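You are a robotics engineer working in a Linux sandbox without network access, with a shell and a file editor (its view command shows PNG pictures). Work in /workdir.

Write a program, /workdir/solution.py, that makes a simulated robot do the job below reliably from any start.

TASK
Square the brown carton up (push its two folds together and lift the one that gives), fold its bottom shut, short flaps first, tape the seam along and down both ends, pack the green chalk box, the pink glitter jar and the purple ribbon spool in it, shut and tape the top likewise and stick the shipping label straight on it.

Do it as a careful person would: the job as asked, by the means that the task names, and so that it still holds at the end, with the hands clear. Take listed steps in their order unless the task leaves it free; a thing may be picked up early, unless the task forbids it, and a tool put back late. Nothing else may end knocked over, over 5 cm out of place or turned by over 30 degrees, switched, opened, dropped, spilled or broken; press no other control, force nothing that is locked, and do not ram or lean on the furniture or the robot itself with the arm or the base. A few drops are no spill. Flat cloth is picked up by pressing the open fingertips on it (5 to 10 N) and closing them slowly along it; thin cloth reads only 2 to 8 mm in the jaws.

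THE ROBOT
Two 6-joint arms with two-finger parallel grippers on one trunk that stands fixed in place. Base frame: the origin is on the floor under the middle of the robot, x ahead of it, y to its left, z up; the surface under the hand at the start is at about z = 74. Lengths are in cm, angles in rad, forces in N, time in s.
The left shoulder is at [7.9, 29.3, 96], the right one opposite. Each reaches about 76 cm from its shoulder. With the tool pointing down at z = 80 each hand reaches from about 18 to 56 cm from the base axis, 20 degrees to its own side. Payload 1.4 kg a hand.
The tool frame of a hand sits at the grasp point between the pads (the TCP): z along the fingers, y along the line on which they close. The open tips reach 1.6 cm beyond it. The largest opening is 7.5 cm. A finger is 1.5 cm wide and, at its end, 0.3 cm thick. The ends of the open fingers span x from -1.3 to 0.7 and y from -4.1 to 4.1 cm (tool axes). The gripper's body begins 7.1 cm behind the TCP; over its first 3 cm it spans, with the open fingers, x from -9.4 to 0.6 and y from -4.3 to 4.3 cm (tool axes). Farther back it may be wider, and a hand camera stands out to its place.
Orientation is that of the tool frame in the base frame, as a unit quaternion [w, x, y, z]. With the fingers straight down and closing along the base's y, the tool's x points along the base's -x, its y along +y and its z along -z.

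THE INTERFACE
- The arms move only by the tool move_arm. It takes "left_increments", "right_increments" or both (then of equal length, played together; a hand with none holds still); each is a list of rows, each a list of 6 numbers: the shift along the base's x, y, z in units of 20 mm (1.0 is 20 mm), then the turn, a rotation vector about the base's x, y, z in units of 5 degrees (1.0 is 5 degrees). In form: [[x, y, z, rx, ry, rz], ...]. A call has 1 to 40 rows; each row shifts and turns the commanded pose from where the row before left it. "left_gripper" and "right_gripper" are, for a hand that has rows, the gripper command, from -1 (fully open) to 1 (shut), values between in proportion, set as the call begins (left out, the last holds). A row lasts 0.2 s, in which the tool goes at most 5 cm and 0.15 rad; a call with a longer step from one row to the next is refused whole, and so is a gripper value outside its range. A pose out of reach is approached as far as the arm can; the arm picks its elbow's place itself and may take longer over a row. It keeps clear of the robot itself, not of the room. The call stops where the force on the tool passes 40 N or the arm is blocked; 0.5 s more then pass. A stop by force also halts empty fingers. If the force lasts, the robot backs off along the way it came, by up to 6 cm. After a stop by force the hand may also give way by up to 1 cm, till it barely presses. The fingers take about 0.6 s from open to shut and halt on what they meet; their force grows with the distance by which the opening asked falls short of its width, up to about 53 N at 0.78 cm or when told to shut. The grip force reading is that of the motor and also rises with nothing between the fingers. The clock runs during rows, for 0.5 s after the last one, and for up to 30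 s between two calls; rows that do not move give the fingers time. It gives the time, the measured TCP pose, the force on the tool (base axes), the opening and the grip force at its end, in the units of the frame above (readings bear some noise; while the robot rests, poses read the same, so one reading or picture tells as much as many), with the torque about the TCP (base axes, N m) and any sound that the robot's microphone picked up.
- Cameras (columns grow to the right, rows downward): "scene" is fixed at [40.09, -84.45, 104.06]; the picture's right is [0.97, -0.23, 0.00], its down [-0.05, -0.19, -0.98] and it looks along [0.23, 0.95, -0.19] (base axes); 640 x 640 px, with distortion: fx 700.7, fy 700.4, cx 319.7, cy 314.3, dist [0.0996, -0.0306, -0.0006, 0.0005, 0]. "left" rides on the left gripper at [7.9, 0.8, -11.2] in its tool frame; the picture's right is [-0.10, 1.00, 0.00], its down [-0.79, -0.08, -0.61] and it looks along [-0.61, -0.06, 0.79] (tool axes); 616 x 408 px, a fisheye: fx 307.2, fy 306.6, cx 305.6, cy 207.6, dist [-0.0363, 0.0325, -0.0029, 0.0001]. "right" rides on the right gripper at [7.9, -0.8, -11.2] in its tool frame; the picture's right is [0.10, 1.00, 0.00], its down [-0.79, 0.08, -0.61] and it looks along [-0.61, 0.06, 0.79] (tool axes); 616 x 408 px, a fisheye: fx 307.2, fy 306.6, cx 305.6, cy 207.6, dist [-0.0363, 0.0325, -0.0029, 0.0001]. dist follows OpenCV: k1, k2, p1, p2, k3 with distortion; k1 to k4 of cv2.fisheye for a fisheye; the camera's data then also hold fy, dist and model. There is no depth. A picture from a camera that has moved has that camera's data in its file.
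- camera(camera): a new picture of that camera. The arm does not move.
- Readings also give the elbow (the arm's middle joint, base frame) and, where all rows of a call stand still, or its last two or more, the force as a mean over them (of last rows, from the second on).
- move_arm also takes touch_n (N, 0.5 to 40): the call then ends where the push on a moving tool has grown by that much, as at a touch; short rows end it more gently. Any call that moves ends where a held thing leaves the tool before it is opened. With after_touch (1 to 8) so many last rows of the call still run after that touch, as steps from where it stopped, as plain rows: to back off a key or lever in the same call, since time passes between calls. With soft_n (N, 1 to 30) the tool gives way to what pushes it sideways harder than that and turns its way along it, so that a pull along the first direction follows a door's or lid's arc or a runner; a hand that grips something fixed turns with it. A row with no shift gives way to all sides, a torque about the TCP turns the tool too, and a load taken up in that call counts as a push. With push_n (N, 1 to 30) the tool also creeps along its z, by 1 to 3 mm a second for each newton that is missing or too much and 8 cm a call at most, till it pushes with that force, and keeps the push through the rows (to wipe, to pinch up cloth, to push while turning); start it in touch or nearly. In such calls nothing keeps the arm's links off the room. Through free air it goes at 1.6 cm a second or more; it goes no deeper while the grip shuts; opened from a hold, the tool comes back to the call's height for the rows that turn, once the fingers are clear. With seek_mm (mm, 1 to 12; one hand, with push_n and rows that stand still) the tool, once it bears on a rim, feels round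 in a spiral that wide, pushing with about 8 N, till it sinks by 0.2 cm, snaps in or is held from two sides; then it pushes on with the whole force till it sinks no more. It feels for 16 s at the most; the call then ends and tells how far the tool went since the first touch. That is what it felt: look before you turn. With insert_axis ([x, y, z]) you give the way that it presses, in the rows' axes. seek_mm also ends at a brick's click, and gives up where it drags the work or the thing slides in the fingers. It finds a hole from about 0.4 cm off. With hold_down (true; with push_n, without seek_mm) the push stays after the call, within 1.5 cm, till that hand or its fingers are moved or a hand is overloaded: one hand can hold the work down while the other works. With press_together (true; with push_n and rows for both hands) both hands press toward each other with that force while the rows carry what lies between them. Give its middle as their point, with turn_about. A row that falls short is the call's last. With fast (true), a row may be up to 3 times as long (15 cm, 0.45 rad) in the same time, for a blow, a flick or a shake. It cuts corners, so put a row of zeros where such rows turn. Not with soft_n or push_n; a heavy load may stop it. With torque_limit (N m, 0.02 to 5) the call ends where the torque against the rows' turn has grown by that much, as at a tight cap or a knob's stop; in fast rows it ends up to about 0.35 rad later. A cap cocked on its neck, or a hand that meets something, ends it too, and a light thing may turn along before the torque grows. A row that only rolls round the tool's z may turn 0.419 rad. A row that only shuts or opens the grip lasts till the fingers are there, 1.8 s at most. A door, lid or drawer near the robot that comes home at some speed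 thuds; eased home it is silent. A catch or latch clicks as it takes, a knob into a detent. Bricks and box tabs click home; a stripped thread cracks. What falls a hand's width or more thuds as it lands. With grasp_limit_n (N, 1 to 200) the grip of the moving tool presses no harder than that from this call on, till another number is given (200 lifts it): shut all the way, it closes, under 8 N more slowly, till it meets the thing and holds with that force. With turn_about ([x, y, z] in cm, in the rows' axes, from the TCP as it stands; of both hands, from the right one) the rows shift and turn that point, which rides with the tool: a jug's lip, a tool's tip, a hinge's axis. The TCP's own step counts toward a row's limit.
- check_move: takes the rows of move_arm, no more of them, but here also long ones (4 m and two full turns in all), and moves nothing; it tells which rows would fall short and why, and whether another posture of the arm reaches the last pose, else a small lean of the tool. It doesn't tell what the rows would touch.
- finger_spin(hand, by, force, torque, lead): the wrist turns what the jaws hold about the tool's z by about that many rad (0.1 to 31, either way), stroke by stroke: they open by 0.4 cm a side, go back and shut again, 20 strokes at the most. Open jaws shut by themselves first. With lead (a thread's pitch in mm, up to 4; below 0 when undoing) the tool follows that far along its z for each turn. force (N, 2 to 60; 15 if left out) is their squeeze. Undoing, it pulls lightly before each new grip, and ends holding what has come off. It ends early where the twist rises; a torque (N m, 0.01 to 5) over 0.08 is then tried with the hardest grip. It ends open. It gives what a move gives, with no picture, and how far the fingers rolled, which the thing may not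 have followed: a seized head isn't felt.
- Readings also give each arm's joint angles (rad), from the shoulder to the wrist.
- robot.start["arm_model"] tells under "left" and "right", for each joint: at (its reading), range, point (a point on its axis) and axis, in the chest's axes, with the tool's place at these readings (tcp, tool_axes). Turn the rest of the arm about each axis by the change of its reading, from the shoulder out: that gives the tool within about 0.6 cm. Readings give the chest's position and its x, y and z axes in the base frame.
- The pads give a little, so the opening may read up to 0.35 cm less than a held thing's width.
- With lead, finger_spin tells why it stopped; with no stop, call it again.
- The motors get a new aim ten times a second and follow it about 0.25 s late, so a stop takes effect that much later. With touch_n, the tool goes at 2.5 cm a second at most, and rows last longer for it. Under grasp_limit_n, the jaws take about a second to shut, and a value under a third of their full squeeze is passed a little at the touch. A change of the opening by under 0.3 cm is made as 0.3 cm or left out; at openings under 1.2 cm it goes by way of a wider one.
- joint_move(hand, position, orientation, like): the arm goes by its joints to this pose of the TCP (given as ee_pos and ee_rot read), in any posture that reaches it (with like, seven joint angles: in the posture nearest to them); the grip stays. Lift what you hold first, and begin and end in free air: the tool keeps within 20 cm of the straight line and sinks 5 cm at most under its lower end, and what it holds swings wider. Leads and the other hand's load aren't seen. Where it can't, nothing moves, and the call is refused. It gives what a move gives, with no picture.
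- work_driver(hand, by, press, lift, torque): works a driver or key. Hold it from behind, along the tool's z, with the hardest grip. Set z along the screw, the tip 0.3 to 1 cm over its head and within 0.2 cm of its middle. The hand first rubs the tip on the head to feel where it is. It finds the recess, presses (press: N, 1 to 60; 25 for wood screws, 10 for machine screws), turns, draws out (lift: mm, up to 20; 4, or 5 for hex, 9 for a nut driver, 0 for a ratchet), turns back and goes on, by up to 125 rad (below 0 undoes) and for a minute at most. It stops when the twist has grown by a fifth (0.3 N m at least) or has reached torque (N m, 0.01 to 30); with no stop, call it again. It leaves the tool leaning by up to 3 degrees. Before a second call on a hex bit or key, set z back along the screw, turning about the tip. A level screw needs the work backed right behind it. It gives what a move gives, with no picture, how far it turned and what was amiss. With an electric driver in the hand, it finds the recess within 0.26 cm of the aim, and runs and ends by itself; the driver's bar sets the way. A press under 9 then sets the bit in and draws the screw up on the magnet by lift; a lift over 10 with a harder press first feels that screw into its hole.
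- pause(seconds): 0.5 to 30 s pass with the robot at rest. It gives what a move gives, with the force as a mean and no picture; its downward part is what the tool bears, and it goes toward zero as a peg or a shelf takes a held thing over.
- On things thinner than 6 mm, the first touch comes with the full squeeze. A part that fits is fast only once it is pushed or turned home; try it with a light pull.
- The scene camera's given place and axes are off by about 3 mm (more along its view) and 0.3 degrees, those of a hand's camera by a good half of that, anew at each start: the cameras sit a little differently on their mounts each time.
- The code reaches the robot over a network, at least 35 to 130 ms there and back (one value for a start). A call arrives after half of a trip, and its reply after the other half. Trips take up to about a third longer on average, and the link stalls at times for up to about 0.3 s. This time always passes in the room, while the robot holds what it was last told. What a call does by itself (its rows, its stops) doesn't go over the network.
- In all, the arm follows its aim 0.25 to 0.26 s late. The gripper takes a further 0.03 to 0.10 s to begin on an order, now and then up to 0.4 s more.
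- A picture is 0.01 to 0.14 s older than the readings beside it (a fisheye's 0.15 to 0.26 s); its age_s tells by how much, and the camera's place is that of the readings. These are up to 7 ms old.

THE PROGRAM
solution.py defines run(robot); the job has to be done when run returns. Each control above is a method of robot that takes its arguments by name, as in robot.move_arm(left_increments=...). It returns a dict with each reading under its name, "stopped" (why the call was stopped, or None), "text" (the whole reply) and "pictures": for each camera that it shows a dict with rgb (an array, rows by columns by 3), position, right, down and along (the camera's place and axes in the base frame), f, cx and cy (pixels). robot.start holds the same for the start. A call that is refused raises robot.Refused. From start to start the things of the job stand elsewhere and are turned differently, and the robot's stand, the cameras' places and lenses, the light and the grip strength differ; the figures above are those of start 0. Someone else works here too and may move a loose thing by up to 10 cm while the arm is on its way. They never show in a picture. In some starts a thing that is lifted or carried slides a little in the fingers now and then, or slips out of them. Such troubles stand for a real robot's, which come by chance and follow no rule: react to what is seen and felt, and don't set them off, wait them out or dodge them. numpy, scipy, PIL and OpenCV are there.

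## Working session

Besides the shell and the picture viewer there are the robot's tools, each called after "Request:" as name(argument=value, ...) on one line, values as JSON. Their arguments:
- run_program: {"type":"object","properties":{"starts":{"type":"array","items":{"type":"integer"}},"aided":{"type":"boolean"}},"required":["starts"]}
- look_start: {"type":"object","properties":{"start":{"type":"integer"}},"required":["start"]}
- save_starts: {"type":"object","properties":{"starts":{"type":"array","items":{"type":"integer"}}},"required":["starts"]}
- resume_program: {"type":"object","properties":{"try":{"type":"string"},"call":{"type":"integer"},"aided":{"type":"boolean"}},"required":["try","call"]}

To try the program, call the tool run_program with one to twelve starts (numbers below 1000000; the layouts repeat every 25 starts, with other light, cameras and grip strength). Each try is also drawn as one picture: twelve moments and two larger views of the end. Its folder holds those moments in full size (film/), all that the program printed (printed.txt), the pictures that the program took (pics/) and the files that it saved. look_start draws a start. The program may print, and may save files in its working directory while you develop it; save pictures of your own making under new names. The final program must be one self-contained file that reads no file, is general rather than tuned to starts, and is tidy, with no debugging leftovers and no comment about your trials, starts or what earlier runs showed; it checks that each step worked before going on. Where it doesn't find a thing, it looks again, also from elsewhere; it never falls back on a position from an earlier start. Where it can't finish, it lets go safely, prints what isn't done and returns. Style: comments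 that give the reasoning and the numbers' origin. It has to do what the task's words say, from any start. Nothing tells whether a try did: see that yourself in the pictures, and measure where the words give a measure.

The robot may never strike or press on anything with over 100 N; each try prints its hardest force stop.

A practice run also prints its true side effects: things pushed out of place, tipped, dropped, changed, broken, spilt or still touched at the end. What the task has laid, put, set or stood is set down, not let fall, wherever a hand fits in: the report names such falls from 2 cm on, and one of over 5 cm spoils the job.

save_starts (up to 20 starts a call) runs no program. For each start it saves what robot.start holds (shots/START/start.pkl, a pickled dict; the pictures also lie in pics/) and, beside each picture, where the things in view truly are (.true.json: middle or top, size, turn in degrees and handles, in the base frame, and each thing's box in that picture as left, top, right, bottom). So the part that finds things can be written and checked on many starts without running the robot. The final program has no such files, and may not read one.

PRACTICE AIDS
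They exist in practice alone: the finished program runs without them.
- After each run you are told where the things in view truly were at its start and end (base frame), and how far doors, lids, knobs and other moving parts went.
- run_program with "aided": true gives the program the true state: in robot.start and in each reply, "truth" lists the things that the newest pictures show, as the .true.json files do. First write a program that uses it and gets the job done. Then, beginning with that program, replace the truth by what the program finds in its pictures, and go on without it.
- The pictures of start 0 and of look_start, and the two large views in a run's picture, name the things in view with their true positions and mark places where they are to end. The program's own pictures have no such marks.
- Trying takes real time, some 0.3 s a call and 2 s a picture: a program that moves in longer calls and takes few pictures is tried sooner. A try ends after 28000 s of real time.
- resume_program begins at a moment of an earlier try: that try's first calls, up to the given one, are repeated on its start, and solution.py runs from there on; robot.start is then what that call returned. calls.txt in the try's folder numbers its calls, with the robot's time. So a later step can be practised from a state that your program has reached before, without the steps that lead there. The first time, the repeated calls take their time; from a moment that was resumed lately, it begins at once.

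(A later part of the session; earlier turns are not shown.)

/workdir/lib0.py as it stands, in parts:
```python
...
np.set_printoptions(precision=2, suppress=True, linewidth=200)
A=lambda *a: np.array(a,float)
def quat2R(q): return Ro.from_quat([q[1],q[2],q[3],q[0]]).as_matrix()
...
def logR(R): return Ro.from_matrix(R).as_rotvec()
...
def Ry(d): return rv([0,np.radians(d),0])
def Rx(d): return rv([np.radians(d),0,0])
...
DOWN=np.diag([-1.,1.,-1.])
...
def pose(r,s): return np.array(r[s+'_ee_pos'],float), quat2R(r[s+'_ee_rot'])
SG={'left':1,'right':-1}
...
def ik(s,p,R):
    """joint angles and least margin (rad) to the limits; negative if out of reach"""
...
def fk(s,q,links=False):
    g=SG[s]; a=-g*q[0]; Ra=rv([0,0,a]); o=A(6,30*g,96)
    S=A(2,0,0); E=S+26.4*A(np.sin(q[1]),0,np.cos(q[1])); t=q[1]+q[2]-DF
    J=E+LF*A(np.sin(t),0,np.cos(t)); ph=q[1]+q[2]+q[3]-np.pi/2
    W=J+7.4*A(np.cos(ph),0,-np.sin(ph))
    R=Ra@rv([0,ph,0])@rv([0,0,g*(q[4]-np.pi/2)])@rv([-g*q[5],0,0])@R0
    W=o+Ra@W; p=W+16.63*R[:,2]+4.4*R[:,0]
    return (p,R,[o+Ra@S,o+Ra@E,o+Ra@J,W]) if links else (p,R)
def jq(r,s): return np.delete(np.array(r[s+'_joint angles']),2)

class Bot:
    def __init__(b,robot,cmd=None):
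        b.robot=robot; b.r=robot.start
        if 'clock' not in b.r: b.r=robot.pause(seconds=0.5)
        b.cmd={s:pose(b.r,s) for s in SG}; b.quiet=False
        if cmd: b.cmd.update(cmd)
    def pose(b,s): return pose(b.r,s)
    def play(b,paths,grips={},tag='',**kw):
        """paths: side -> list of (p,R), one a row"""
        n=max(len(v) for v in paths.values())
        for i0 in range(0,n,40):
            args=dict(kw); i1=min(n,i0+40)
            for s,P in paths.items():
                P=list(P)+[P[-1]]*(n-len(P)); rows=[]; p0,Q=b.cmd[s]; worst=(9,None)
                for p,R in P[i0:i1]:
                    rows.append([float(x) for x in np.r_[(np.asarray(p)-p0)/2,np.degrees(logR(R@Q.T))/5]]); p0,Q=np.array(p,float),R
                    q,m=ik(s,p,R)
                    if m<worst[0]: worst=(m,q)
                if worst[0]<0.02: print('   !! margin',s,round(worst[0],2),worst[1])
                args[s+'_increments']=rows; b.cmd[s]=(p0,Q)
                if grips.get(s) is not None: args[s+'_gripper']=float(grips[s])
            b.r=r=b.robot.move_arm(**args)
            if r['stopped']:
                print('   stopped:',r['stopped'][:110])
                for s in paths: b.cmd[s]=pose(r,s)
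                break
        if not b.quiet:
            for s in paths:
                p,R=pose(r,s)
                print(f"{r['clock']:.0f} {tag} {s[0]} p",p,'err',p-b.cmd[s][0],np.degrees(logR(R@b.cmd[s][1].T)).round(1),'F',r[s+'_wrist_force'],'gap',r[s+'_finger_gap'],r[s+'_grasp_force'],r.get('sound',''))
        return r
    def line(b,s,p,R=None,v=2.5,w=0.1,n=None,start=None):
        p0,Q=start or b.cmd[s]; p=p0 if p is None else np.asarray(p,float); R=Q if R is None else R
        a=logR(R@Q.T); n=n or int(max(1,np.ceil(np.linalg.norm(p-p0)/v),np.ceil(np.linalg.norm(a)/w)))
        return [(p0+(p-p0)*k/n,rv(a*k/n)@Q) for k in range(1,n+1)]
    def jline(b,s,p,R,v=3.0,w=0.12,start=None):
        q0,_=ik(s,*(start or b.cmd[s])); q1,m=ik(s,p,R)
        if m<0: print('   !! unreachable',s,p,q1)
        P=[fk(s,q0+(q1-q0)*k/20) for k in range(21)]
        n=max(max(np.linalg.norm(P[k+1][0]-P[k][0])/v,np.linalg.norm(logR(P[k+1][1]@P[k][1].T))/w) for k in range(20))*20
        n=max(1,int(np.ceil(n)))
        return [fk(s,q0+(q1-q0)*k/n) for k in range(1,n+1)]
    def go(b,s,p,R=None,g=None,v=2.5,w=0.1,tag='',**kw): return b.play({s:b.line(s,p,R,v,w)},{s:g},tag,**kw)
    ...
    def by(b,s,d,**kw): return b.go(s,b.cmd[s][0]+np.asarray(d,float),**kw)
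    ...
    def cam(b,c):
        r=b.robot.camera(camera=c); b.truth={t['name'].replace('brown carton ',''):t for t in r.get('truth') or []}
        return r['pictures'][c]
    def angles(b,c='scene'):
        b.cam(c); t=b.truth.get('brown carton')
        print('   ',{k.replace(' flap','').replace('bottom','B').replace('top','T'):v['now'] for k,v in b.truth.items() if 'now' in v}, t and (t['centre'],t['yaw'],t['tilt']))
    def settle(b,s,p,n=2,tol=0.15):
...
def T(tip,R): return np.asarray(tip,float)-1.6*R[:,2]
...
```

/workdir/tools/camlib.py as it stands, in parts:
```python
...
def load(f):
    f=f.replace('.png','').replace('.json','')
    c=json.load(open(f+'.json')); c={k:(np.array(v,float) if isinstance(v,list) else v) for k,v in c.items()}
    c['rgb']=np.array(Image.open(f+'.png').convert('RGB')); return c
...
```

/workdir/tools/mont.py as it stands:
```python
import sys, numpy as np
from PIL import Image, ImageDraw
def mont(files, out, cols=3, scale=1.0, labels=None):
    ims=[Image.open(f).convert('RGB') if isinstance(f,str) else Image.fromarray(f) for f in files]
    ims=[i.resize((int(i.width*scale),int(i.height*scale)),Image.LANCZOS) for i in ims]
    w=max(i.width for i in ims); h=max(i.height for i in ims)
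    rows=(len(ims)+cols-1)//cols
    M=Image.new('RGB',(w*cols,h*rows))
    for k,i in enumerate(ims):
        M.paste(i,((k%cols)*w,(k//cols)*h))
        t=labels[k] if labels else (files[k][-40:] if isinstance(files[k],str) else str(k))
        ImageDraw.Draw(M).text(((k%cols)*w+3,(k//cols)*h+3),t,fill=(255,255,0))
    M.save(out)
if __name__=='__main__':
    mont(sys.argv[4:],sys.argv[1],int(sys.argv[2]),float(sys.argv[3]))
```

```bash
cd /workdir; head -12 runs/007_start8/printed.txt | cut -c1-200; ls runs/007_start8/pics | grep png | tr '\n' ' '; python3 tools/mont.py view/a.png 2 1.2 runs/007_start8/pics/0*7_left.png runs/007_start8/pics/0*8_right.png
```

```text
4  l p [46.98 -2.02 79.04] err [0.45 0.18 0.74] [ 0.5 -0.8  0.3] F [-0.3, 0.7, 0.6] gap 0.0 39.0 
4  r p [ 46.11 -41.54  78.59] err [-0.3   0.26  0.33] [ 0.   0.8 -0.1] F [-3.1, 2.3, 2.0] gap 0.0 33.2 
6  l p [46.84 -2.53 75.98] err [0.31 0.17 0.68] [ 0.3 -0.5  0.1] F [-2.7, 1.6, 2.0] gap 0.0 38.8 
6  r p [ 46.58 -41.63  75.91] err [ 0.17 -0.33  0.65] [-0.7 -0.3 -0.1] F [0.6, -0.9, 1.8] gap 0.0 33.5 
7  l p [46.59 -4.14 75.8 ] err [0.06 0.06 0.5 ] [-0.2 -0.3 -0.3] F [-2.1, 2.0, 0.5] gap 0.0 38.4 
7  r p [ 46.55 -41.34  75.77] err [ 0.14 -1.54  0.51] [-1.  -0.8 -1. ] F [1.9, -5.8, 2.4] gap 0.0 33.3 
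    {'left wall': 2.0, 'left B': 0.0, 'left T': 0.0, 'back wall': 178.0, 'front B': 0.0, 'front T': 0.0, 'back B': 0.0, 'back T': 0.0} ([47.0, -15.0, 74.2], -90.0, 0)
8  l p [46.67 -4.73 75.87] err [ 0.14 -0.03  0.57] [-0.6 -0.6 -0.4] F [-3.4, 2.9, 2.2] gap 0.0 38.5 
8  r p [ 46.78 -40.68  75.77] err [ 0.37 -1.88  0.51] [-2.2 -0.7 -1.3] F [1.0, -5.6, 4.1] gap 0.0 33.4 
    {'left wall': 2.0, 'left B': 0.0, 'left T': 0.0, 'back wall': 178.0, 'front B': 0.0, 'front T': 0.0, 'back B': 0.0, 'back T': 0.0} ([47.0, -15.0, 74.2], -90.0, 0)
10  r p [ 46.29 -38.6   76.55] err [-0.13 -0.45 -0.85] [-0.7  0.4 -0.3] F [2.2, -2.2, -1.8] gap 0.0 33.1 
10  l p [46.83 -4.81 76.01] err [ 0.3  -0.15  0.73] [ 0.  -0.7  0.1] F [0.5, -0.2, 1.8] gap 0.0 38.2 
000_left.png 000_right.png 000_scene.png 005_scene.png 007_scene.png 008_left.png 009_right.png 011_scene.png 013_scene.png 015_scene.png 017_scene.png 019_scene.png 021_scene.png Traceback (most recent call last):
  File "/workdir/tools/mont.py", line 15, in <module>
    mont(sys.argv[4:],sys.argv[1],int(sys.argv[2]),float(sys.argv[3]))
    ~~~~^^^^^^^^^^^^^^^^^^^^^^^^^^^^^^^^^^^^^^^^^^^^^^^^^^^^^^^^^^^^^^
  File "/workdir/tools/mont.py", line 4, in mont
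    ims=[Image.open(f).convert('RGB') if isinstance(f,str) else Image.fromarray(f) for f in files]
         ~~~~~~~~~~^^^
    fp = builtins.open(filename, "rb")
FileNotFoundError: [Errno 2] No such file or directory: 'runs/007_start8/pics/0*7_left.png'
```

View /workdir/view/a.png

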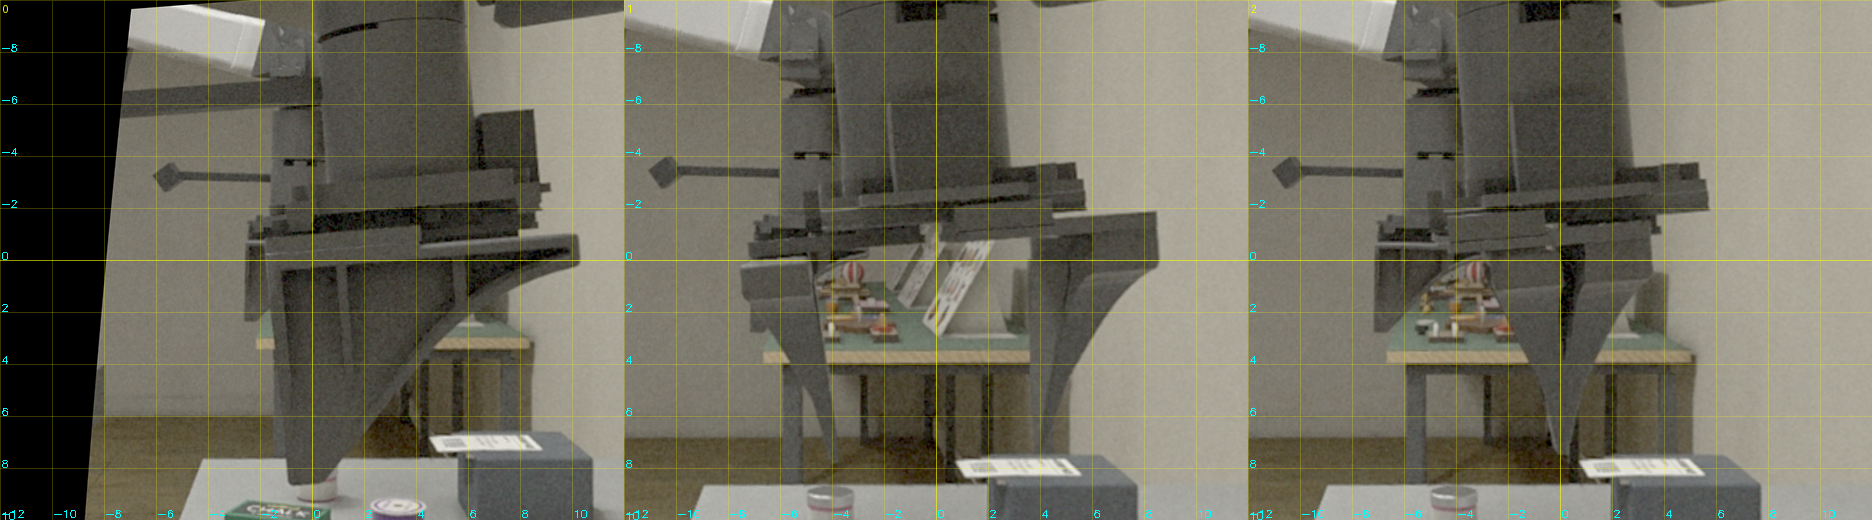

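```bash
cd /workdir; python3 - <<'E'
s=open('/workdir/lib0.py').read()
s=s.replace("A=lambda","_log=open('log.txt','w')\n_print=print\ndef print(*a): _print(*a,file=_log,flush=True)\nA=lambda",1)
s=s.replace("""f"{r['clock']:.0f} {tag} {s[0]} p",p,'err',p-b.cmd[s][0],np.degrees(logR(R@b.cmd[s][1].T)).round(1),'F',r[s+'_wrist_force'],'gap',r[s+'_finger_gap'],r[s+'_grasp_force'],r.get('sound','')""",
"""f"{r['clock']:.0f} {tag} {s[0]}",f1(p),'e',f1(p-b.cmd[s][0]),f0(np.degrees(logR(R@b.cmd[s][1].T))),'F',f0(r[s+'_wrist_force']),'g',r[s+'_finger_gap'],r.get('sound','')""")
s=s.replace("class Bot:","f1=lambda v:' '.join('%.1f'%x for x in v)\nf0=lambda v:'('+' '.join('%d'%round(x) for x in v)+')'\nclass Bot:")
s=s.replace("""print('   ',{k.replace(' flap','').replace('bottom','B').replace('top','T'):v['now'] for k,v in b.truth.items() if 'now' in v}, t and (t['centre'],t['yaw'],t['tilt']))""",
"""print('   ',' '.join(sorted(k[0]+{'w':'W','b':'B','t':'T'}[k.split()[1][0]]+'=%d'%v['now'] for k,v in b.truth.items() if 'now' in v)), t and (t['centre'],t['yaw'],t['tilt']))""")
open('/workdir/lib0.py','w').write(s)
E
cat > tools/last.sh <<'E'
#!/bin/bash
# prints the log of the newest run(s)
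for d in $(ls -d /workdir/runs/* | sort | tail -${1:-1}); do echo $d; cat $d/log.txt; done
E
chmod +x tools/last.sh
cat > exp.py <<'E'
def run(robot):
    b=Bot(robot)
    def RL(t): return Ry(-20)@Rx(-t)@DOWN
    def RR(t): return Ry(-25)@Rx(t)@DOWN
    b.play({'left':b.jline('left',T([47,-4,77],RL(30)),RL(30)),'right':b.jline('right',T([47,-40.5,77],RR(30)),RR(30))},{'left':1,'right':1})
    b.play({'left':b.line('left',T([47,-4,72.5],RL(30)),v=.5),'right':b.line('right',T([47,-40.5,73],RR(30)),v=.5)})
    z0=b.pose('right')[0][2]
    for k in range(8):
        b.by('right',[0,0,0.4])
        if b.pose('right')[0][2]>z0+0.15: break
    b.by('right',[0,4,0],v=.5)
    b.angles(); b.cam('left'); b.cam('right')
    tip=b.cmd['right'][0]+1.6*b.cmd['right'][1][:,2]
    def arc(a0,a1,n):
        P=[];L=[]
        for a in np.linspace(a0,a1,n+1)[1:]:
            r=12.5
            Rr=RR(30+min(a,90)/6); Rl=RL(30+min(a,90)/6)
            P.append((T(tip+A(0,r-r*np.cos(np.radians(a)),r*np.sin(np.radians(a))),Rr),Rr)); L.append((T([47,-4,72.5],Rl),Rl))
        return {'right':P,'left':L}
    for a0,a1 in [(0,10),(10,30),(30,60),(60,90)]:
        b.play(arc(a0,a1,8)); b.angles()
    b.by('right',[0,-6,0]); b.angles()
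    b.r=robot.pause(seconds=3); b.angles()
E
cat lib0.py exp.py > solution.py
```

```text
(no output)
```

Request:
run_program(starts=[8], aided=true)

```text
start 8: the program ran to its end; ended at 28 s after 25 calls; force stops 0; side effects: none; picture: runs/008_start8/film.png
truly, at the start (base frame, cm): brown carton middle [47.0, -15.0, 74.2], turned -90.0 degrees; green chalk box middle [43.2, 24.5, 75.2], turned 86.0 degrees; brown carton inside top [42.5, -15.0, 81.3], turned -90.0 degrees; pink glitter jar middle [36.2, 15.4, 75.8], turned -156.0 degrees; purple ribbon spool middle [64.9, 1.5, 75.4], turned -24.0 degrees; shipping label middle [58.8, 12.5, 81.5], turned -90.0 degrees; brown carton left bottom flap middle [38.8, -12.0, 74.8], turned to 0.0 degrees (shut 90.0, open 0.0); brown carton front bottom flap middle [38.4, -15.0, 74.2], turned to 0.0 degrees (shut 90.0, open 0.0); brown carton left wall middle [47.0, -12.0, 74.8], turned to 2.0 degrees (shut 90.0, open 0.0); brown carton back bottom flap middle [38.4, -29.0, 75.1], turned to 0.0 degrees (shut 90.0, open 0.0); brown carton back wall middle [47.0, -29.0, 75.1], turned to 178.0 degrees (shut 90.0, open 0.0); brown carton left top flap middle [55.2, -12.0, 74.8], turned to 0.0 degrees (shut 90.0, open 0.0); label feeder middle [62.1, 12.5, 77.7], turned -90.0 degrees; brown carton front top flap middle [55.6, -15.0, 74.2], turned to 0.0 degrees (shut 90.0, open 0.0); brown carton back top flap middle [55.6, -29.0, 75.1], turned to 0.0 degrees (shut 90.0, open 0.0)
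truly, at the end (base frame, cm): brown carton middle [47.6, -14.6, 74.2], turned -89.0 degrees; green chalk box middle [43.2, 24.5, 75.2], turned 86.0 degrees; brown carton inside top [43.2, -14.7, 81.3], turned -89.0 degrees; pink glitter jar middle [36.2, 15.4, 75.8], turned -156.0 degrees; purple ribbon spool middle [64.9, 1.5, 75.4], turned -24.0 degrees; shipping label middle [58.8, 12.5, 81.5], turned -90.0 degrees; brown carton left wall middle [47.6, -11.5, 74.8], turned to 2.0 degrees (shut 90.0, open 0.0); brown carton left bottom flap middle [39.3, -11.7, 74.8], turned to 0.1 degrees (shut 90.0, open 0.0); brown carton left top flap middle [55.8, -11.4, 74.8], turned to 0.1 degrees (shut 90.0, open 0.0); brown carton front bottom flap middle [39.0, -14.7, 74.2], turned to 0.0 degrees (shut 90.0, open 0.0); brown carton back wall middle [47.9, -28.5, 75.1], turned to 178.0 degrees (shut 90.0, open 0.0); brown carton front top flap middle [56.3, -14.4, 74.2], turned to 0.1 degrees (shut 90.0, open 0.0); brown carton back bottom flap middle [39.3, -28.7, 75.0], turned to 0.3 degrees (shut 90.0, open 0.0); brown carton right bottom flap middle [39.8, -31.7, 74.4], turned to -0.0 degrees (shut 90.0, open 0.0); brown carton back top flap middle [56.6, -28.3, 75.0], turned to 0.3 degrees (shut 90.0, open 0.0); label feeder middle [62.1, 12.5, 77.7], turned -90.0 degrees
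truly, parts that move: brown carton left bottom flap turns from 90 (shut) to 0 (open) degrees: 0 at the start, 0 to 0.1 on the way, 0.1 at the end; brown carton front bottom flap turns from 90 (shut) to 0 (open) degrees: 0 at the start, 0 to 0 on the way, 0 at the end; brown carton left wall turns from 90 (shut) to 0 (open) degrees: 2 at the start, 2 to 2.2 on the way, 2 at the end; brown carton back bottom flap turns from 90 (shut) to 0 (open) degrees: 0 at the start, 0 to 0.3 on the way, 0.3 at the end; brown carton back wall turns from 90 (shut) to 0 (open) degrees: 178 at the start, 177.8 to 178 on the way, 178 at the end; brown carton left top flap turns from 90 (shut) to 0 (open) degrees: 0 at the start, 0 to 0.1 on the way, 0.1 at the end; brown carton front top flap turns from 90 (shut) to 0 (open) degrees: 0 at the start, 0 to 0.1 on the way, 0.1 at the end; brown carton back top flap turns from 90 (shut) to 0 (open) degrees: 0 at the start, 0 to 0.3 on the way, 0.3 at the end
```

```bash
cd /workdir; tools/last.sh
```

```text
/workdir/runs/008_start8
4  l 46.9 -3.0 79.0 e 0.4 0.2 0.7 (0 -1 0) F (-2 2 1) g 0.0 
4  r 46.2 -41.1 78.7 e -0.2 0.1 0.4 (0 1 0) F (-1 1 2) g 0.0 
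6  l 46.9 -3.2 74.6 e 0.4 0.0 0.8 (0 -1 0) F (0 0 1) g 0.0 
6  r 46.6 -41.4 75.7 e 0.2 -0.1 1.5 (0 0 0) F (-1 0 6) g 0.0 
7  r 46.6 -41.4 75.8 e 0.2 -0.1 1.1 (0 0 0) F (-2 0 4) g 0.0 
8  r 46.6 -41.4 75.8 e 0.2 -0.1 0.7 (0 0 0) F (-1 1 3) g 0.0 
8  r 46.6 -41.4 75.8 e 0.2 -0.1 0.4 (0 0 0) F (-1 0 2) g 0.0 
9  r 46.6 -41.4 75.8 e 0.2 -0.1 -0.0 (0 0 0) F (0 1 0) g 0.0 
10  r 46.5 -41.3 75.8 e 0.1 0.0 -0.4 (0 0 0) F (2 0 -1) g 0.0 
11  r 46.3 -41.2 75.9 e -0.1 0.1 -0.8 (1 1 0) F (1 -1 -2) g 0.0 
12  r 46.2 -41.1 76.2 e -0.2 0.1 -0.8 (0 1 0) F (1 -1 -2) g 0.0 
14  r 46.6 -39.0 76.5 e 0.2 -1.7 -0.6 (-2 0 -1) F (3 -6 -3) g 0.0 
    bB=0 bT=0 bW=178 fB=0 fT=0 lB=0 lT=0 lW=2 ([47.2, -14.4, 74.2], -89.0, 0)
16  r 46.4 -38.7 78.0 e -0.1 -1.6 -1.2 (-3 0 -1) F (1 -3 -2) g 0.0 
16  l 47.1 -2.9 74.5 e 0.5 0.3 0.7 (1 -1 1) F (1 1 4) g 0.0 
    bB=0 bT=0 bW=178 fB=0 fT=0 lB=0 lT=0 lW=2 rB=0 rW=2 ([47.1, -14.3, 74.6], -90.0, 2)
18  r 46.6 -38.0 82.0 e 0.2 -2.3 -1.2 (-5 -1 -1) F (-1 -4 -2) g 0.0 
18  l 47.1 -2.6 74.4 e 0.6 0.4 0.7 (1 0 1) F (0 2 4) g 0.0 
    bB=0 bT=0 bW=178 fB=0 fT=0 lB=0 lT=0 lW=2 rB=0 rW=2 ([47.3, -14.0, 75.8], -89.0, 9)
21  r 47.9 -35.8 87.0 e 1.4 -4.6 -0.7 (-9 -4 -3) F (0 -9 -1) g 0.0 
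21  l 47.4 -1.9 74.3 e 0.8 1.1 0.7 (1 0 2) F (-5 5 6) g 0.0 
    bB=0 bW=177 fB=0 fT=0 lB=0 lT=0 lW=2 rB=0 rT=0 rW=2 ([47.9, -12.9, 77.3], -87.0, 18)
23  r 50.3 -31.9 89.8 e 3.8 -6.8 0.5 (-12 -10 -6) F (3 -16 5) g 0.0 
23  l 49.4 0.5 74.2 e 2.7 3.4 0.7 (4 -2 6) F (-1 11 8) g 0.0 
    bB=0 bW=177 fB=0 fT=0 lB=0 lT=0 lW=2 rB=0 rT=0 rW=2 ([49.7, -10.0, 78.2], -85.0, 24)
24  r 46.4 -31.7 89.1 e -0.2 -0.6 -0.3 (-2 0 -1) F (-7 3 -1) g 0.0 
    bB=0 bT=0 bW=178 fB=0 fT=0 lB=0 lT=0 lW=2 rB=0 rW=2 ([47.7, -14.4, 74.2], -89.0, 0)
    bB=0 bT=0 bW=178 fB=0 fT=0 lB=0 lT=0 lW=2 rB=0 rW=2 ([47.6, -14.6, 74.2], -89.0, 0)
```

```bash
cd /workdir
python3 - <<'E'
s=open('/workdir/lib0.py').read()
s=s.replace("""            if r['stopped']:""","""            b.rec.append(({k:v for k,v in r.items() if k not in ('pictures','text')},dict(b.cmd))); pickle.dump(b.rec,open('rec.pkl','wb'))
            if r['stopped']:""")
s=s.replace("b.quiet=False","b.quiet=False; b.rec=[]")
s=s.replace("""        b.cam(c); t=b.truth""","""        if c: b.cam(c)
        else: b.truth={t['name'].replace('brown carton ',''):t for t in b.r.get('truth') or []}
        t=b.truth""").replace("'=%d'%v['now']","'=%.3g'%v['now']")
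open('/workdir/lib0.py','w').write(s)
E
cat > exp.py <<'E'
def run(robot):
    b=Bot(robot)
    def RL(t): return Ry(-15)@Rx(-t)@DOWN
    def RR(t): return Ry(-15)@Rx(t)@DOWN
    t=10
    b.play({'left':b.jline('left',T([47,-3.8,77],RL(t)),RL(t)),'right':b.jline('right',T([47,-40.5,77],RR(t)),RR(t))},{'left':1,'right':1})
    b.play({'left':b.line('left',T([47,-3.8,72],RL(t)),v=.5),'right':b.line('right',T([47,-40.5,73],RR(t)),v=.5)})
    z0=b.pose('right')[0][2]
    b.quiet=True
    b.by('right',[0,0,1.5])
    for k in range(8):
        b.by('right',[0,0,0.3])
        if b.pose('right')[0][2]>z0+0.15: break
    b.quiet=False
    b.by('right',[0,3.5,-0.5],v=.5)
    b.angles(); b.cam('left'); b.cam('right')
    for k in range(8):
        P={}
        for s in SG:
            p,R=b.cmd[s]; g=SG[s]; P[s]=b.line(s,p+A(0,-g*1.3,0),Rx(-g*2.5)@R,v=0.4)
        b.play(P); b.angles(None)
    b.angles(); b.cam('left'); b.cam('right')
    for k in range(4):
        b.by('right',[0,0,1.5],v=.5); b.angles(None)
    b.angles()
E
cat lib0.py exp.py > solution.py
```

```text
(no output)
```

Request:
run_program(starts=[8], aided=true)

```text
start 8: the program ran to its end; ended at 27 s after 26 calls; force stops 0; side effects: prize carton right is still touched; prize carton left is still touched; prize carton back is still touched; picture: runs/009_start8/film.png
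truly, at the start (base frame, cm): brown carton middle [47.0, -15.0, 74.2], turned -90.0 degrees; green chalk box middle [43.2, 24.5, 75.2], turned 86.0 degrees; brown carton inside top [42.5, -15.0, 81.3], turned -90.0 degrees; pink glitter jar middle [36.2, 15.4, 75.8], turned -156.0 degrees; purple ribbon spool middle [64.9, 1.5, 75.4], turned -24.0 degrees; shipping label middle [58.8, 12.5, 81.5], turned -90.0 degrees; brown carton left bottom flap middle [38.8, -12.0, 74.8], turned to 0.0 degrees (shut 90.0, open 0.0); brown carton front bottom flap middle [38.4, -15.0, 74.2], turned to 0.0 degrees (shut 90.0, open 0.0); brown carton left wall middle [47.0, -12.0, 74.8], turned to 2.0 degrees (shut 90.0, open 0.0); brown carton back bottom flap middle [38.4, -29.0, 75.1], turned to 0.0 degrees (shut 90.0, open 0.0); brown carton back wall middle [47.0, -29.0, 75.1], turned to 178.0 degrees (shut 90.0, open 0.0); brown carton left top flap middle [55.2, -12.0, 74.8], turned to 0.0 degrees (shut 90.0, open 0.0); label feeder middle [62.1, 12.5, 77.7], turned -90.0 degrees; brown carton front top flap middle [55.6, -15.0, 74.2], turned to 0.0 degrees (shut 90.0, open 0.0); brown carton back top flap middle [55.6, -29.0, 75.1], turned to 0.0 degrees (shut 90.0, open 0.0)
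truly, at the end (base frame, cm): brown carton middle [48.7, -14.6, 76.1], turned -81.0 degrees; green chalk box middle [43.2, 24.5, 75.2], turned 86.0 degrees; brown carton inside top [44.0, -14.0, 83.1], turned -81.0 degrees; pink glitter jar middle [36.2, 15.4, 75.8], turned -156.0 degrees; purple ribbon spool middle [64.9, 1.5, 75.4], turned -24.0 degrees; shipping label middle [58.8, 12.5, 81.5], turned -90.0 degrees; brown carton left wall middle [48.2, -11.6, 76.1], turned to 2.0 degrees (shut 90.0, open 0.0); brown carton right bottom flap middle [43.2, -32.4, 79.5], turned to 0.0 degrees (shut 90.0, open 0.0); brown carton back wall middle [50.8, -28.0, 79.6], turned to 178.0 degrees (shut 90.0, open 0.0); brown carton left bottom flap middle [40.0, -12.9, 76.1], turned to 0.0 degrees (shut 90.0, open 0.0); brown carton left top flap middle [56.3, -10.3, 76.1], turned to 0.0 degrees (shut 90.0, open 0.0); brown carton back bottom flap middle [42.3, -29.4, 79.6], turned to 0.0 degrees (shut 90.0, open 0.0); brown carton front bottom flap middle [40.1, -16.0, 76.1], turned to 0.2 degrees (shut 90.0, open 0.0); brown carton front top flap middle [57.2, -13.2, 76.1], turned to -0.0 degrees (shut 90.0, open 0.0); brown carton back top flap middle [59.3, -26.6, 79.6], turned to 0.0 degrees (shut 90.0, open 0.0); blue tape gun middle [51.9, -55.1, 76.9], turned 10.0 degrees
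truly, parts that move: brown carton left bottom flap turns from 90 (shut) to 0 (open) degrees: 0 at the start, 0 to 0 on the way, 0 at the end; brown carton front bottom flap turns from 90 (shut) to 0 (open) degrees: 0 at the start, 0 to 0.2 on the way, 0.2 at the end; brown carton left wall turns from 90 (shut) to 0 (open) degrees: 2 at the start, 2 to 2 on the way, 2 at the end; brown carton back bottom flap turns from 90 (shut) to 0 (open) degrees: 0 at the start, 0 to 0 on the way, 0 at the end; brown carton back wall turns from 90 (shut) to 0 (open) degrees: 178 at the start, 178 to 178 on the way, 178 at the end; brown carton left top flap turns from 90 (shut) to 0 (open) degrees: 0 at the start, 0 to 0 on the way, 0 at the end; brown carton front top flap turns from 90 (shut) to 0 (open) degrees: 0 at the start, 0 to 0 on the way, -0 at the end; brown carton back top flap turns from 90 (shut) to 0 (open) degrees: 0 at the start, 0 to 0 on the way, 0 at the end
```

```bash
cd /workdir; tools/last.sh
```

```text
/workdir/runs/009_start8
3  l 46.4 -3.2 78.9 e -0.2 0.4 0.3 (0 1 0) F (-4 4 0) g 0.0 
3  r 46.4 -40.6 78.9 e -0.2 0.1 0.4 (0 0 0) F (1 0 1) g 0.0 
6  l 46.8 -3.6 75.1 e 0.2 -0.1 1.6 (-1 0 0) F (-4 4 5) g 0.0 
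6  r 46.8 -40.8 75.6 e 0.2 -0.1 1.1 (-1 0 0) F (0 0 4) g 0.0 
11  r 46.4 -39.1 76.0 e -0.2 -1.8 -0.4 (-3 1 0) F (5 -5 1) g 0.0 
    bB=0 bT=0 bW=178 fB=0 fT=0 lB=0 lT=0 lW=2 ([47.1, -14.9, 74.2], -90.0, 0)
13  l 46.8 -3.8 75.2 e 0.2 1.0 1.6 (2 0 0) F (1 1 6) g 0.0 
13  r 46.5 -39.0 76.0 e -0.1 -3.0 -0.5 (-5 0 -1) F (2 -6 0) g 0.0 
    bB=0 bT=0 bW=178 fB=0 fT=0 lB=0 lT=0 lW=2 rB=-0 rW=2 ([47.1, -14.9, 74.2], -89.0, 0)
14  l 46.8 -3.8 75.1 e 0.2 2.3 1.6 (4 0 0) F (-5 8 8) g 0.0 
14  r 46.9 -38.9 76.0 e 0.3 -4.2 -0.4 (-8 -1 -2) F (3 -9 0) g 0.0 
    bB=0 bT=0 bW=178 fB=0 fT=0 lB=0 lT=0 lW=2 rB=-0 rW=2 ([47.2, -14.9, 74.2], -89.0, 0)
16  l 46.8 -3.9 75.2 e 0.2 3.5 1.6 (6 1 1) F (-5 10 11) g 0.0 
16  r 47.3 -38.8 76.0 e 0.7 -5.4 -0.5 (-10 -1 -2) F (0 -10 0) g 0.0 
    bB=0 bT=0 bW=178 fB=0 fT=0 lB=0 lT=0 lW=2 rB=-0 rW=2 ([47.4, -14.9, 74.2], -88.0, 0)
17  l 46.7 -4.0 75.2 e 0.1 4.8 1.6 (9 1 1) F (-7 14 13) g 0.0 
17  r 47.7 -38.7 76.0 e 1.1 -6.7 -0.5 (-13 -2 -3) F (1 -13 -1) g 0.0 
    bB=0 bT=0 bW=178 fB=0.1 fT=0 lB=0 lT=0 lW=2 rB=-0 rW=2 ([47.5, -14.9, 74.2], -87.0, 0)
18  l 46.7 -4.0 75.2 e 0.1 6.0 1.7 (11 2 2) F (-3 14 14) g 0.0 
18  r 48.2 -38.6 76.0 e 1.7 -7.9 -0.5 (-15 -4 -4) F (1 -16 0) g 0.0 
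    bB=0 bT=0 bW=178 fB=0.1 fT=0 lB=0 lT=0 lW=2 rB=0 rW=2 ([47.7, -14.9, 74.2], -86.0, 0)
20  l 46.7 -4.1 75.2 e 0.1 7.2 1.7 (14 3 2) F (-11 20 17) g 0.0 
20  r 48.8 -38.5 76.0 e 2.2 -9.0 -0.5 (-18 -5 -5) F (2 -17 0) g 0.0 
    bB=0 bT=0 bW=178 fB=0.1 fT=0 lB=0 lT=0 lW=2 rB=0 rW=2 ([47.9, -14.8, 74.2], -85.0, 0)
21  l 46.7 -4.2 75.2 e 0.1 8.4 1.7 (16 4 3) F (-10 23 19) g 0.0 
21  r 49.7 -38.4 76.1 e 3.1 -10.2 -0.3 (-20 -7 -6) F (4 -19 -1) g 0.0 
    bB=0 bT=0 bW=178 fB=0.2 fT=0 lB=0 lT=0 lW=2 rB=0 rW=2 ([48.2, -14.8, 74.2], -84.0, 0)
22  l 46.7 -4.2 75.2 e 0.1 9.7 1.7 (18 5 4) F (-10 25 22) g 0.0 
22  r 50.4 -38.2 76.1 e 3.8 -11.3 -0.3 (-22 -8 -7) F (0 -18 1) g 0.0 
    bB=0 bT=0 bW=178 fB=0.2 fT=0 lB=0 lT=0 lW=2 rB=0 rW=2 ([48.4, -14.7, 74.2], -82.0, 0)
    bB=0 bT=0 bW=178 fB=0.2 fT=0 lB=0 lT=0 lW=2 rB=0 rW=2 ([48.4, -14.7, 74.2], -82.0, 0)
24  r 50.4 -38.2 77.0 e 3.8 -11.3 -1.0 (-22 -8 -7) F (2 -19 -2) g 0.0 
    bB=0 bT=0 bW=178 fB=0.2 fT=0 lB=0 lT=0 lW=2 ([48.4, -14.8, 74.5], -82.0, 2)
25  r 50.5 -38.1 78.6 e 3.9 -11.2 -0.8 (-22 -8 -7) F (2 -19 -1) g 0.0 
    bB=0 bT=0 bW=178 fB=0.2 fT=-0 lB=0 lT=0 lW=2 ([48.4, -14.7, 75.0], -82.0, 5)
26  r 51.0 -37.8 80.7 e 4.5 -10.9 -0.3 (-21 -10 -7) F (3 -18 1) g 0.0 
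    bB=0 bT=0 bW=178 fB=0.2 fT=-0 lB=0 lT=0 lW=2 ([48.6, -14.7, 75.6], -81.0, 8)
27  r 51.1 -37.5 82.2 e 4.6 -10.6 -0.2 (-21 -11 -7) F (2 -17 0) g 0.0 
    bB=0 bT=0 bW=178 fB=0.2 fT=-0 lB=0 lT=0 lW=2 ([48.7, -14.6, 76.1], -81.0, 11)
    bB=0 bT=0 bW=178 fB=0.2 fT=-0 lB=0 lT=0 lW=2 ([48.7, -14.6, 76.1], -81.0, 11)
```

```bash
cd /workdir; ls runs/009_start8/pics | grep png | tr '\n' ' '; python3 - <<'E'
import sys,glob,pickle; sys.path.insert(0,'tools')
from mont import mont
from PIL import Image
import numpy as np
fs=sorted(glob.glob('runs/009_start8/pics/*left.png'))[1:2]+sorted(glob.glob('runs/009_start8/pics/*right.png'))[1:2]
L=[np.array(Image.open(f).crop((200,80,420,260)).resize((660,540),Image.LANCZOS).convert('RGB')) for f in fs]
L.append(np.array(Image.open('shots/15/pics/000_scene.png').crop((210,480,440,620)).resize((690,420),Image.LANCZOS).convert('RGB')))
L.append(np.array(Image.open('shots/0/pics/000_scene.png').crop((60,440,290,540)).resize((690,300),Image.LANCZOS).convert('RGB')))
mont(L,'view/a.png',2,1)
import os; os.chdir('/tmp'); exec(open('/workdir/lib0.py').read()); print=_print
def jac(s,q):
    p,R=fk(s,q); J=np.zeros((6,6))
    for i in range(6):
        d=q.copy(); d[i]+=1e-5; p1,R1=fk(s,d); J[:3,i]=(p1-p)/100/1e-5; J[3:,i]=logR(R1@R.T)/1e-5
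    return J
rec=pickle.load(open('/workdir/runs/009_start8/rec.pkl','rb'))
for s in SG:
    X=[];Y=[]
    for r,c in rec:
        q=jq(r,s); qc,_=ik(s,*c[s]); tau=jac(s,q).T@np.r_[r[s+'_wrist_force'],r[s+'_ft_torque']]
        X.append(q-qc);Y.append(tau)
    X=np.array(X);Y=np.array(Y)
    for i in range(6):
        k=np.polyfit(X[:,i],Y[:,i],1); print(s,i+1,k,'res',np.std(Y[:,i]-np.polyval(k,X[:,i])).round(3),'range',X[:,i].min().round(3),X[:,i].max().round(3))
E
```

```text
000_left.png 000_right.png 000_scene.png 010_scene.png 011_left.png 012_right.png 023_scene.png 024_left.png 025_right.png 030_scene.png left 1 [84.02  0.04] res 0.25 range -0.08 -0.004
left 2 [66.22  0.06] res 0.597 range -0.096 -0.008
left 3 [70.6   0.62] res 0.79 range -0.012 0.013
left 4 [12.22  0.39] res 0.508 range 0.023 0.365
left 5 [8.52 0.03] res 0.068 range -0.01 0.177
left 6 [ 9.61 -0.03] res 0.066 range -0.088 -0.005
right 1 [73.88 -0.16] res 0.29 range -0.112 0.006
right 2 [40.17 -0.7 ] res 0.534 range -0.025 0.021
right 3 [72.88 -0.19] res 0.527 range -0.035 0.006
right 4 [ 7.86 -0.37] res 0.462 range -0.178 0.022
right 5 [10.17 -0.01] res 0.125 range 0.01 0.339
right 6 [ 9.45 -0.02] res 0.049 range -0.101 0.007
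```

View /workdir/view/a.png

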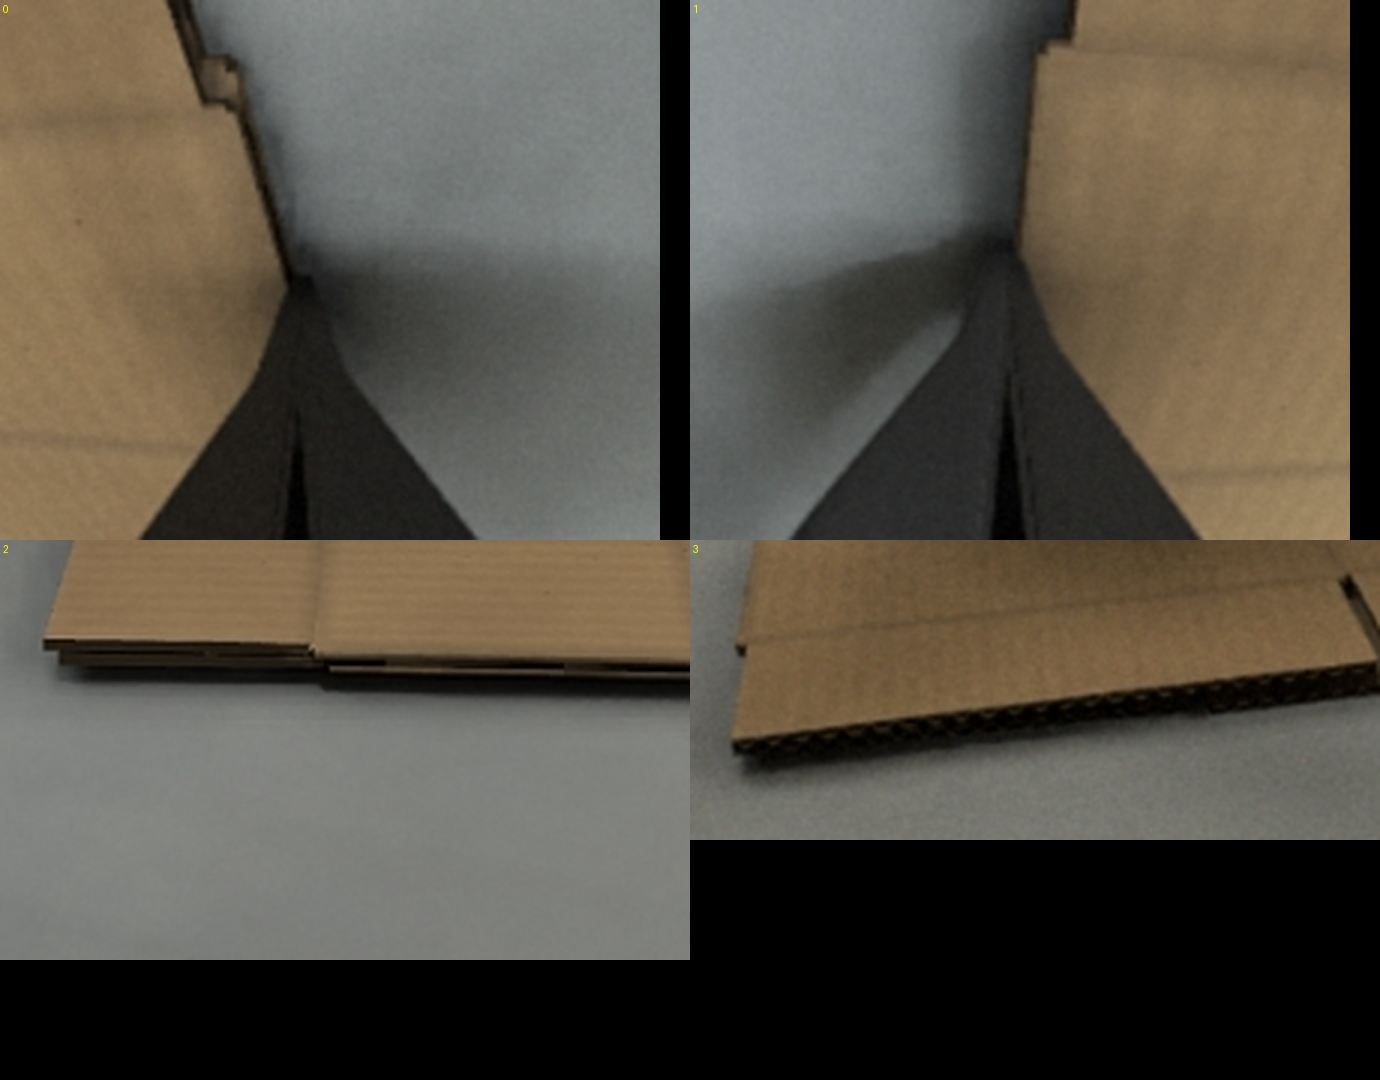

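```bash
cd /workdir
cat >> lib0.py <<'E'
KP=A(80,80,80,10,10,10)
def jac(s,q):
    p,R=fk(s,q); J=np.zeros((6,6))
    for i in range(6):
        d=q.copy(); d[i]+=1e-5; p1,R1=fk(s,d); J[:3,i]=(p1-p)/100/1e-5; J[3:,i]=logR(R1@R.T)/1e-5
    return J
def loaded(s,p,R,F,at=(0,0,1.6)):
    q,_=ik(s,p,R); F=np.asarray(F,float)
    return fk(s,q+jac(s,q).T@np.r_[F,np.cross(R@np.asarray(at,float)/100,F)]/KP)
E
cat > exp.py <<'E'
def run(robot):
    b=Bot(robot)
    def RL(t): return Ry(-10)@Rx(-t)@DOWN
    def RR(t): return Ry(-10)@Rx(t)@DOWN
    t=45
    b.play({'left':b.jline('left',T([47,-4,77],RL(t)),RL(t)),'right':b.jline('right',T([47,-40.5,77],RR(t)),RR(t))},{'left':1,'right':1})
    b.play({'left':b.line('left',T([47,-4.3,72],RL(t)),v=.5),'right':b.line('right',T([47,-40.5,72.5],RR(t)),v=.5)})
    pl=b.pose('left')[0]; pr=b.pose('right')[0]
    b.cam('scene')
    for h in [0.3,0.5,0.7,0.9]:
        b.quiet=True
        b.go('right',pr+A(0,0,h+1.5),RR(t)); b.go('right',pr+A(0,0,h+0.3),v=0.3)
        for k in range(6):
            e=pr[2]+h-b.pose('right')[0][2]
            if e>-0.06: break
            b.by('right',[0,0,min(-0.1,e)])
        b.by('right',[0,2.5,0.2],v=.4)
        b.quiet=False
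        p1=b.pose('right')[0]; print('h',h,p1-pr)
        for F in (10,22):
            P={'left':b.line('left',*loaded('left',pl,RL(t),[0,-F*0.7,-8]),v=.7),'right':b.line('right',*loaded('right',p1,RR(t),[0,F,0]),v=.7)}
            b.play(P); b.angles(None)
        b.cam('left'); b.cam('right')
        if b.truth.get('back wall',{'now':178})['now']<170: break
        b.quiet=True
        b.play({'left':b.line('left',*loaded('left',pl,RL(t),[0,0,-6])),'right':b.line('right',p1+A(0,-1.5,0),RR(t))})
    b.angles()
E
cat lib0.py exp.py > solution.py
```

```text
(no output)
```

Request:
run_program(starts=[8], aided=true)

```text
start 8: the program ran to its end; ended at 60 s after 52 calls; force stops 0; side effects: none; picture: runs/010_start8/film.png
truly, at the start (base frame, cm): brown carton middle [47.0, -15.0, 74.2], turned -90.0 degrees; green chalk box middle [43.2, 24.5, 75.2], turned 86.0 degrees; brown carton inside top [42.5, -15.0, 81.3], turned -90.0 degrees; pink glitter jar middle [36.2, 15.4, 75.8], turned -156.0 degrees; purple ribbon spool middle [64.9, 1.5, 75.4], turned -24.0 degrees; shipping label middle [58.8, 12.5, 81.5], turned -90.0 degrees; brown carton left bottom flap middle [38.8, -12.0, 74.8], turned to 0.0 degrees (shut 90.0, open 0.0); brown carton front bottom flap middle [38.4, -15.0, 74.2], turned to 0.0 degrees (shut 90.0, open 0.0); brown carton left wall middle [47.0, -12.0, 74.8], turned to 2.0 degrees (shut 90.0, open 0.0); brown carton back bottom flap middle [38.4, -29.0, 75.1], turned to 0.0 degrees (shut 90.0, open 0.0); brown carton back wall middle [47.0, -29.0, 75.1], turned to 178.0 degrees (shut 90.0, open 0.0); brown carton left top flap middle [55.2, -12.0, 74.8], turned to 0.0 degrees (shut 90.0, open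 0.0); label feeder middle [62.1, 12.5, 77.7], turned -90.0 degrees; brown carton front top flap middle [55.6, -15.0, 74.2], turned to 0.0 degrees (shut 90.0, open 0.0); brown carton back top flap middle [55.6, -29.0, 75.1], turned to 0.0 degrees (shut 90.0, open 0.0)
truly, at the end (base frame, cm): brown carton middle [47.1, -14.1, 74.2], turned -89.0 degrees; green chalk box middle [43.2, 24.5, 75.2], turned 86.0 degrees; brown carton inside top [42.7, -14.2, 81.3], turned -89.0 degrees; pink glitter jar middle [36.2, 15.4, 75.8], turned -156.0 degrees; purple ribbon spool middle [64.9, 1.5, 75.4], turned -24.0 degrees; shipping label middle [58.8, 12.5, 81.5], turned -90.0 degrees; brown carton left wall middle [47.1, -11.1, 74.8], turned to 2.0 degrees (shut 90.0, open 0.0); brown carton right wall middle [47.4, -31.1, 74.4], turned to 2.0 degrees (shut 90.0, open 0.0); brown carton left bottom flap middle [38.8, -11.3, 74.8], turned to 0.0 degrees (shut 90.0, open 0.0); brown carton left top flap middle [55.3, -11.0, 74.8], turned to 0.0 degrees (shut 90.0, open 0.0); brown carton right bottom flap middle [39.2, -31.3, 74.4], turned to -0.0 degrees (shut 90.0, open 0.0); brown carton back wall middle [47.4, -28.1, 75.1], turned to 178.0 degrees (shut 90.0, open 0.0); brown carton front bottom flap middle [38.5, -14.3, 74.2], turned to 0.0 degrees (shut 90.0, open 0.0); brown carton front top flap middle [55.7, -14.0, 74.2], turned to -0.0 degrees (shut 90.0, open 0.0); brown carton back bottom flap middle [38.7, -28.3, 75.0], turned to 0.0 degrees (shut 90.0, open 0.0); brown carton back top flap middle [56.0, -28.0, 75.1], turned to 0.0 degrees (shut 90.0, open 0.0)
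truly, parts that move: brown carton left bottom flap turns from 90 (shut) to 0 (open) degrees: 0 at the start, 0 to 0 on the way, 0 at the end; brown carton front bottom flap turns from 90 (shut) to 0 (open) degrees: 0 at the start, 0 to 0 on the way, 0 at the end; brown carton left wall turns from 90 (shut) to 0 (open) degrees: 2 at the start, 2 to 2 on the way, 2 at the end; brown carton back bottom flap turns from 90 (shut) to 0 (open) degrees: 0 at the start, 0 to 0 on the way, 0 at the end; brown carton back wall turns from 90 (shut) to 0 (open) degrees: 178 at the start, 178 to 178 on the way, 178 at the end; brown carton left top flap turns from 90 (shut) to 0 (open) degrees: 0 at the start, 0 to 0 on the way, 0 at the end; brown carton front top flap turns from 90 (shut) to 0 (open) degrees: 0 at the start, 0 to 0 on the way, -0 at the end; brown carton back top flap turns from 90 (shut) to 0 (open) degrees: 0 at the start, 0 to 0 on the way, 0 at the end
```

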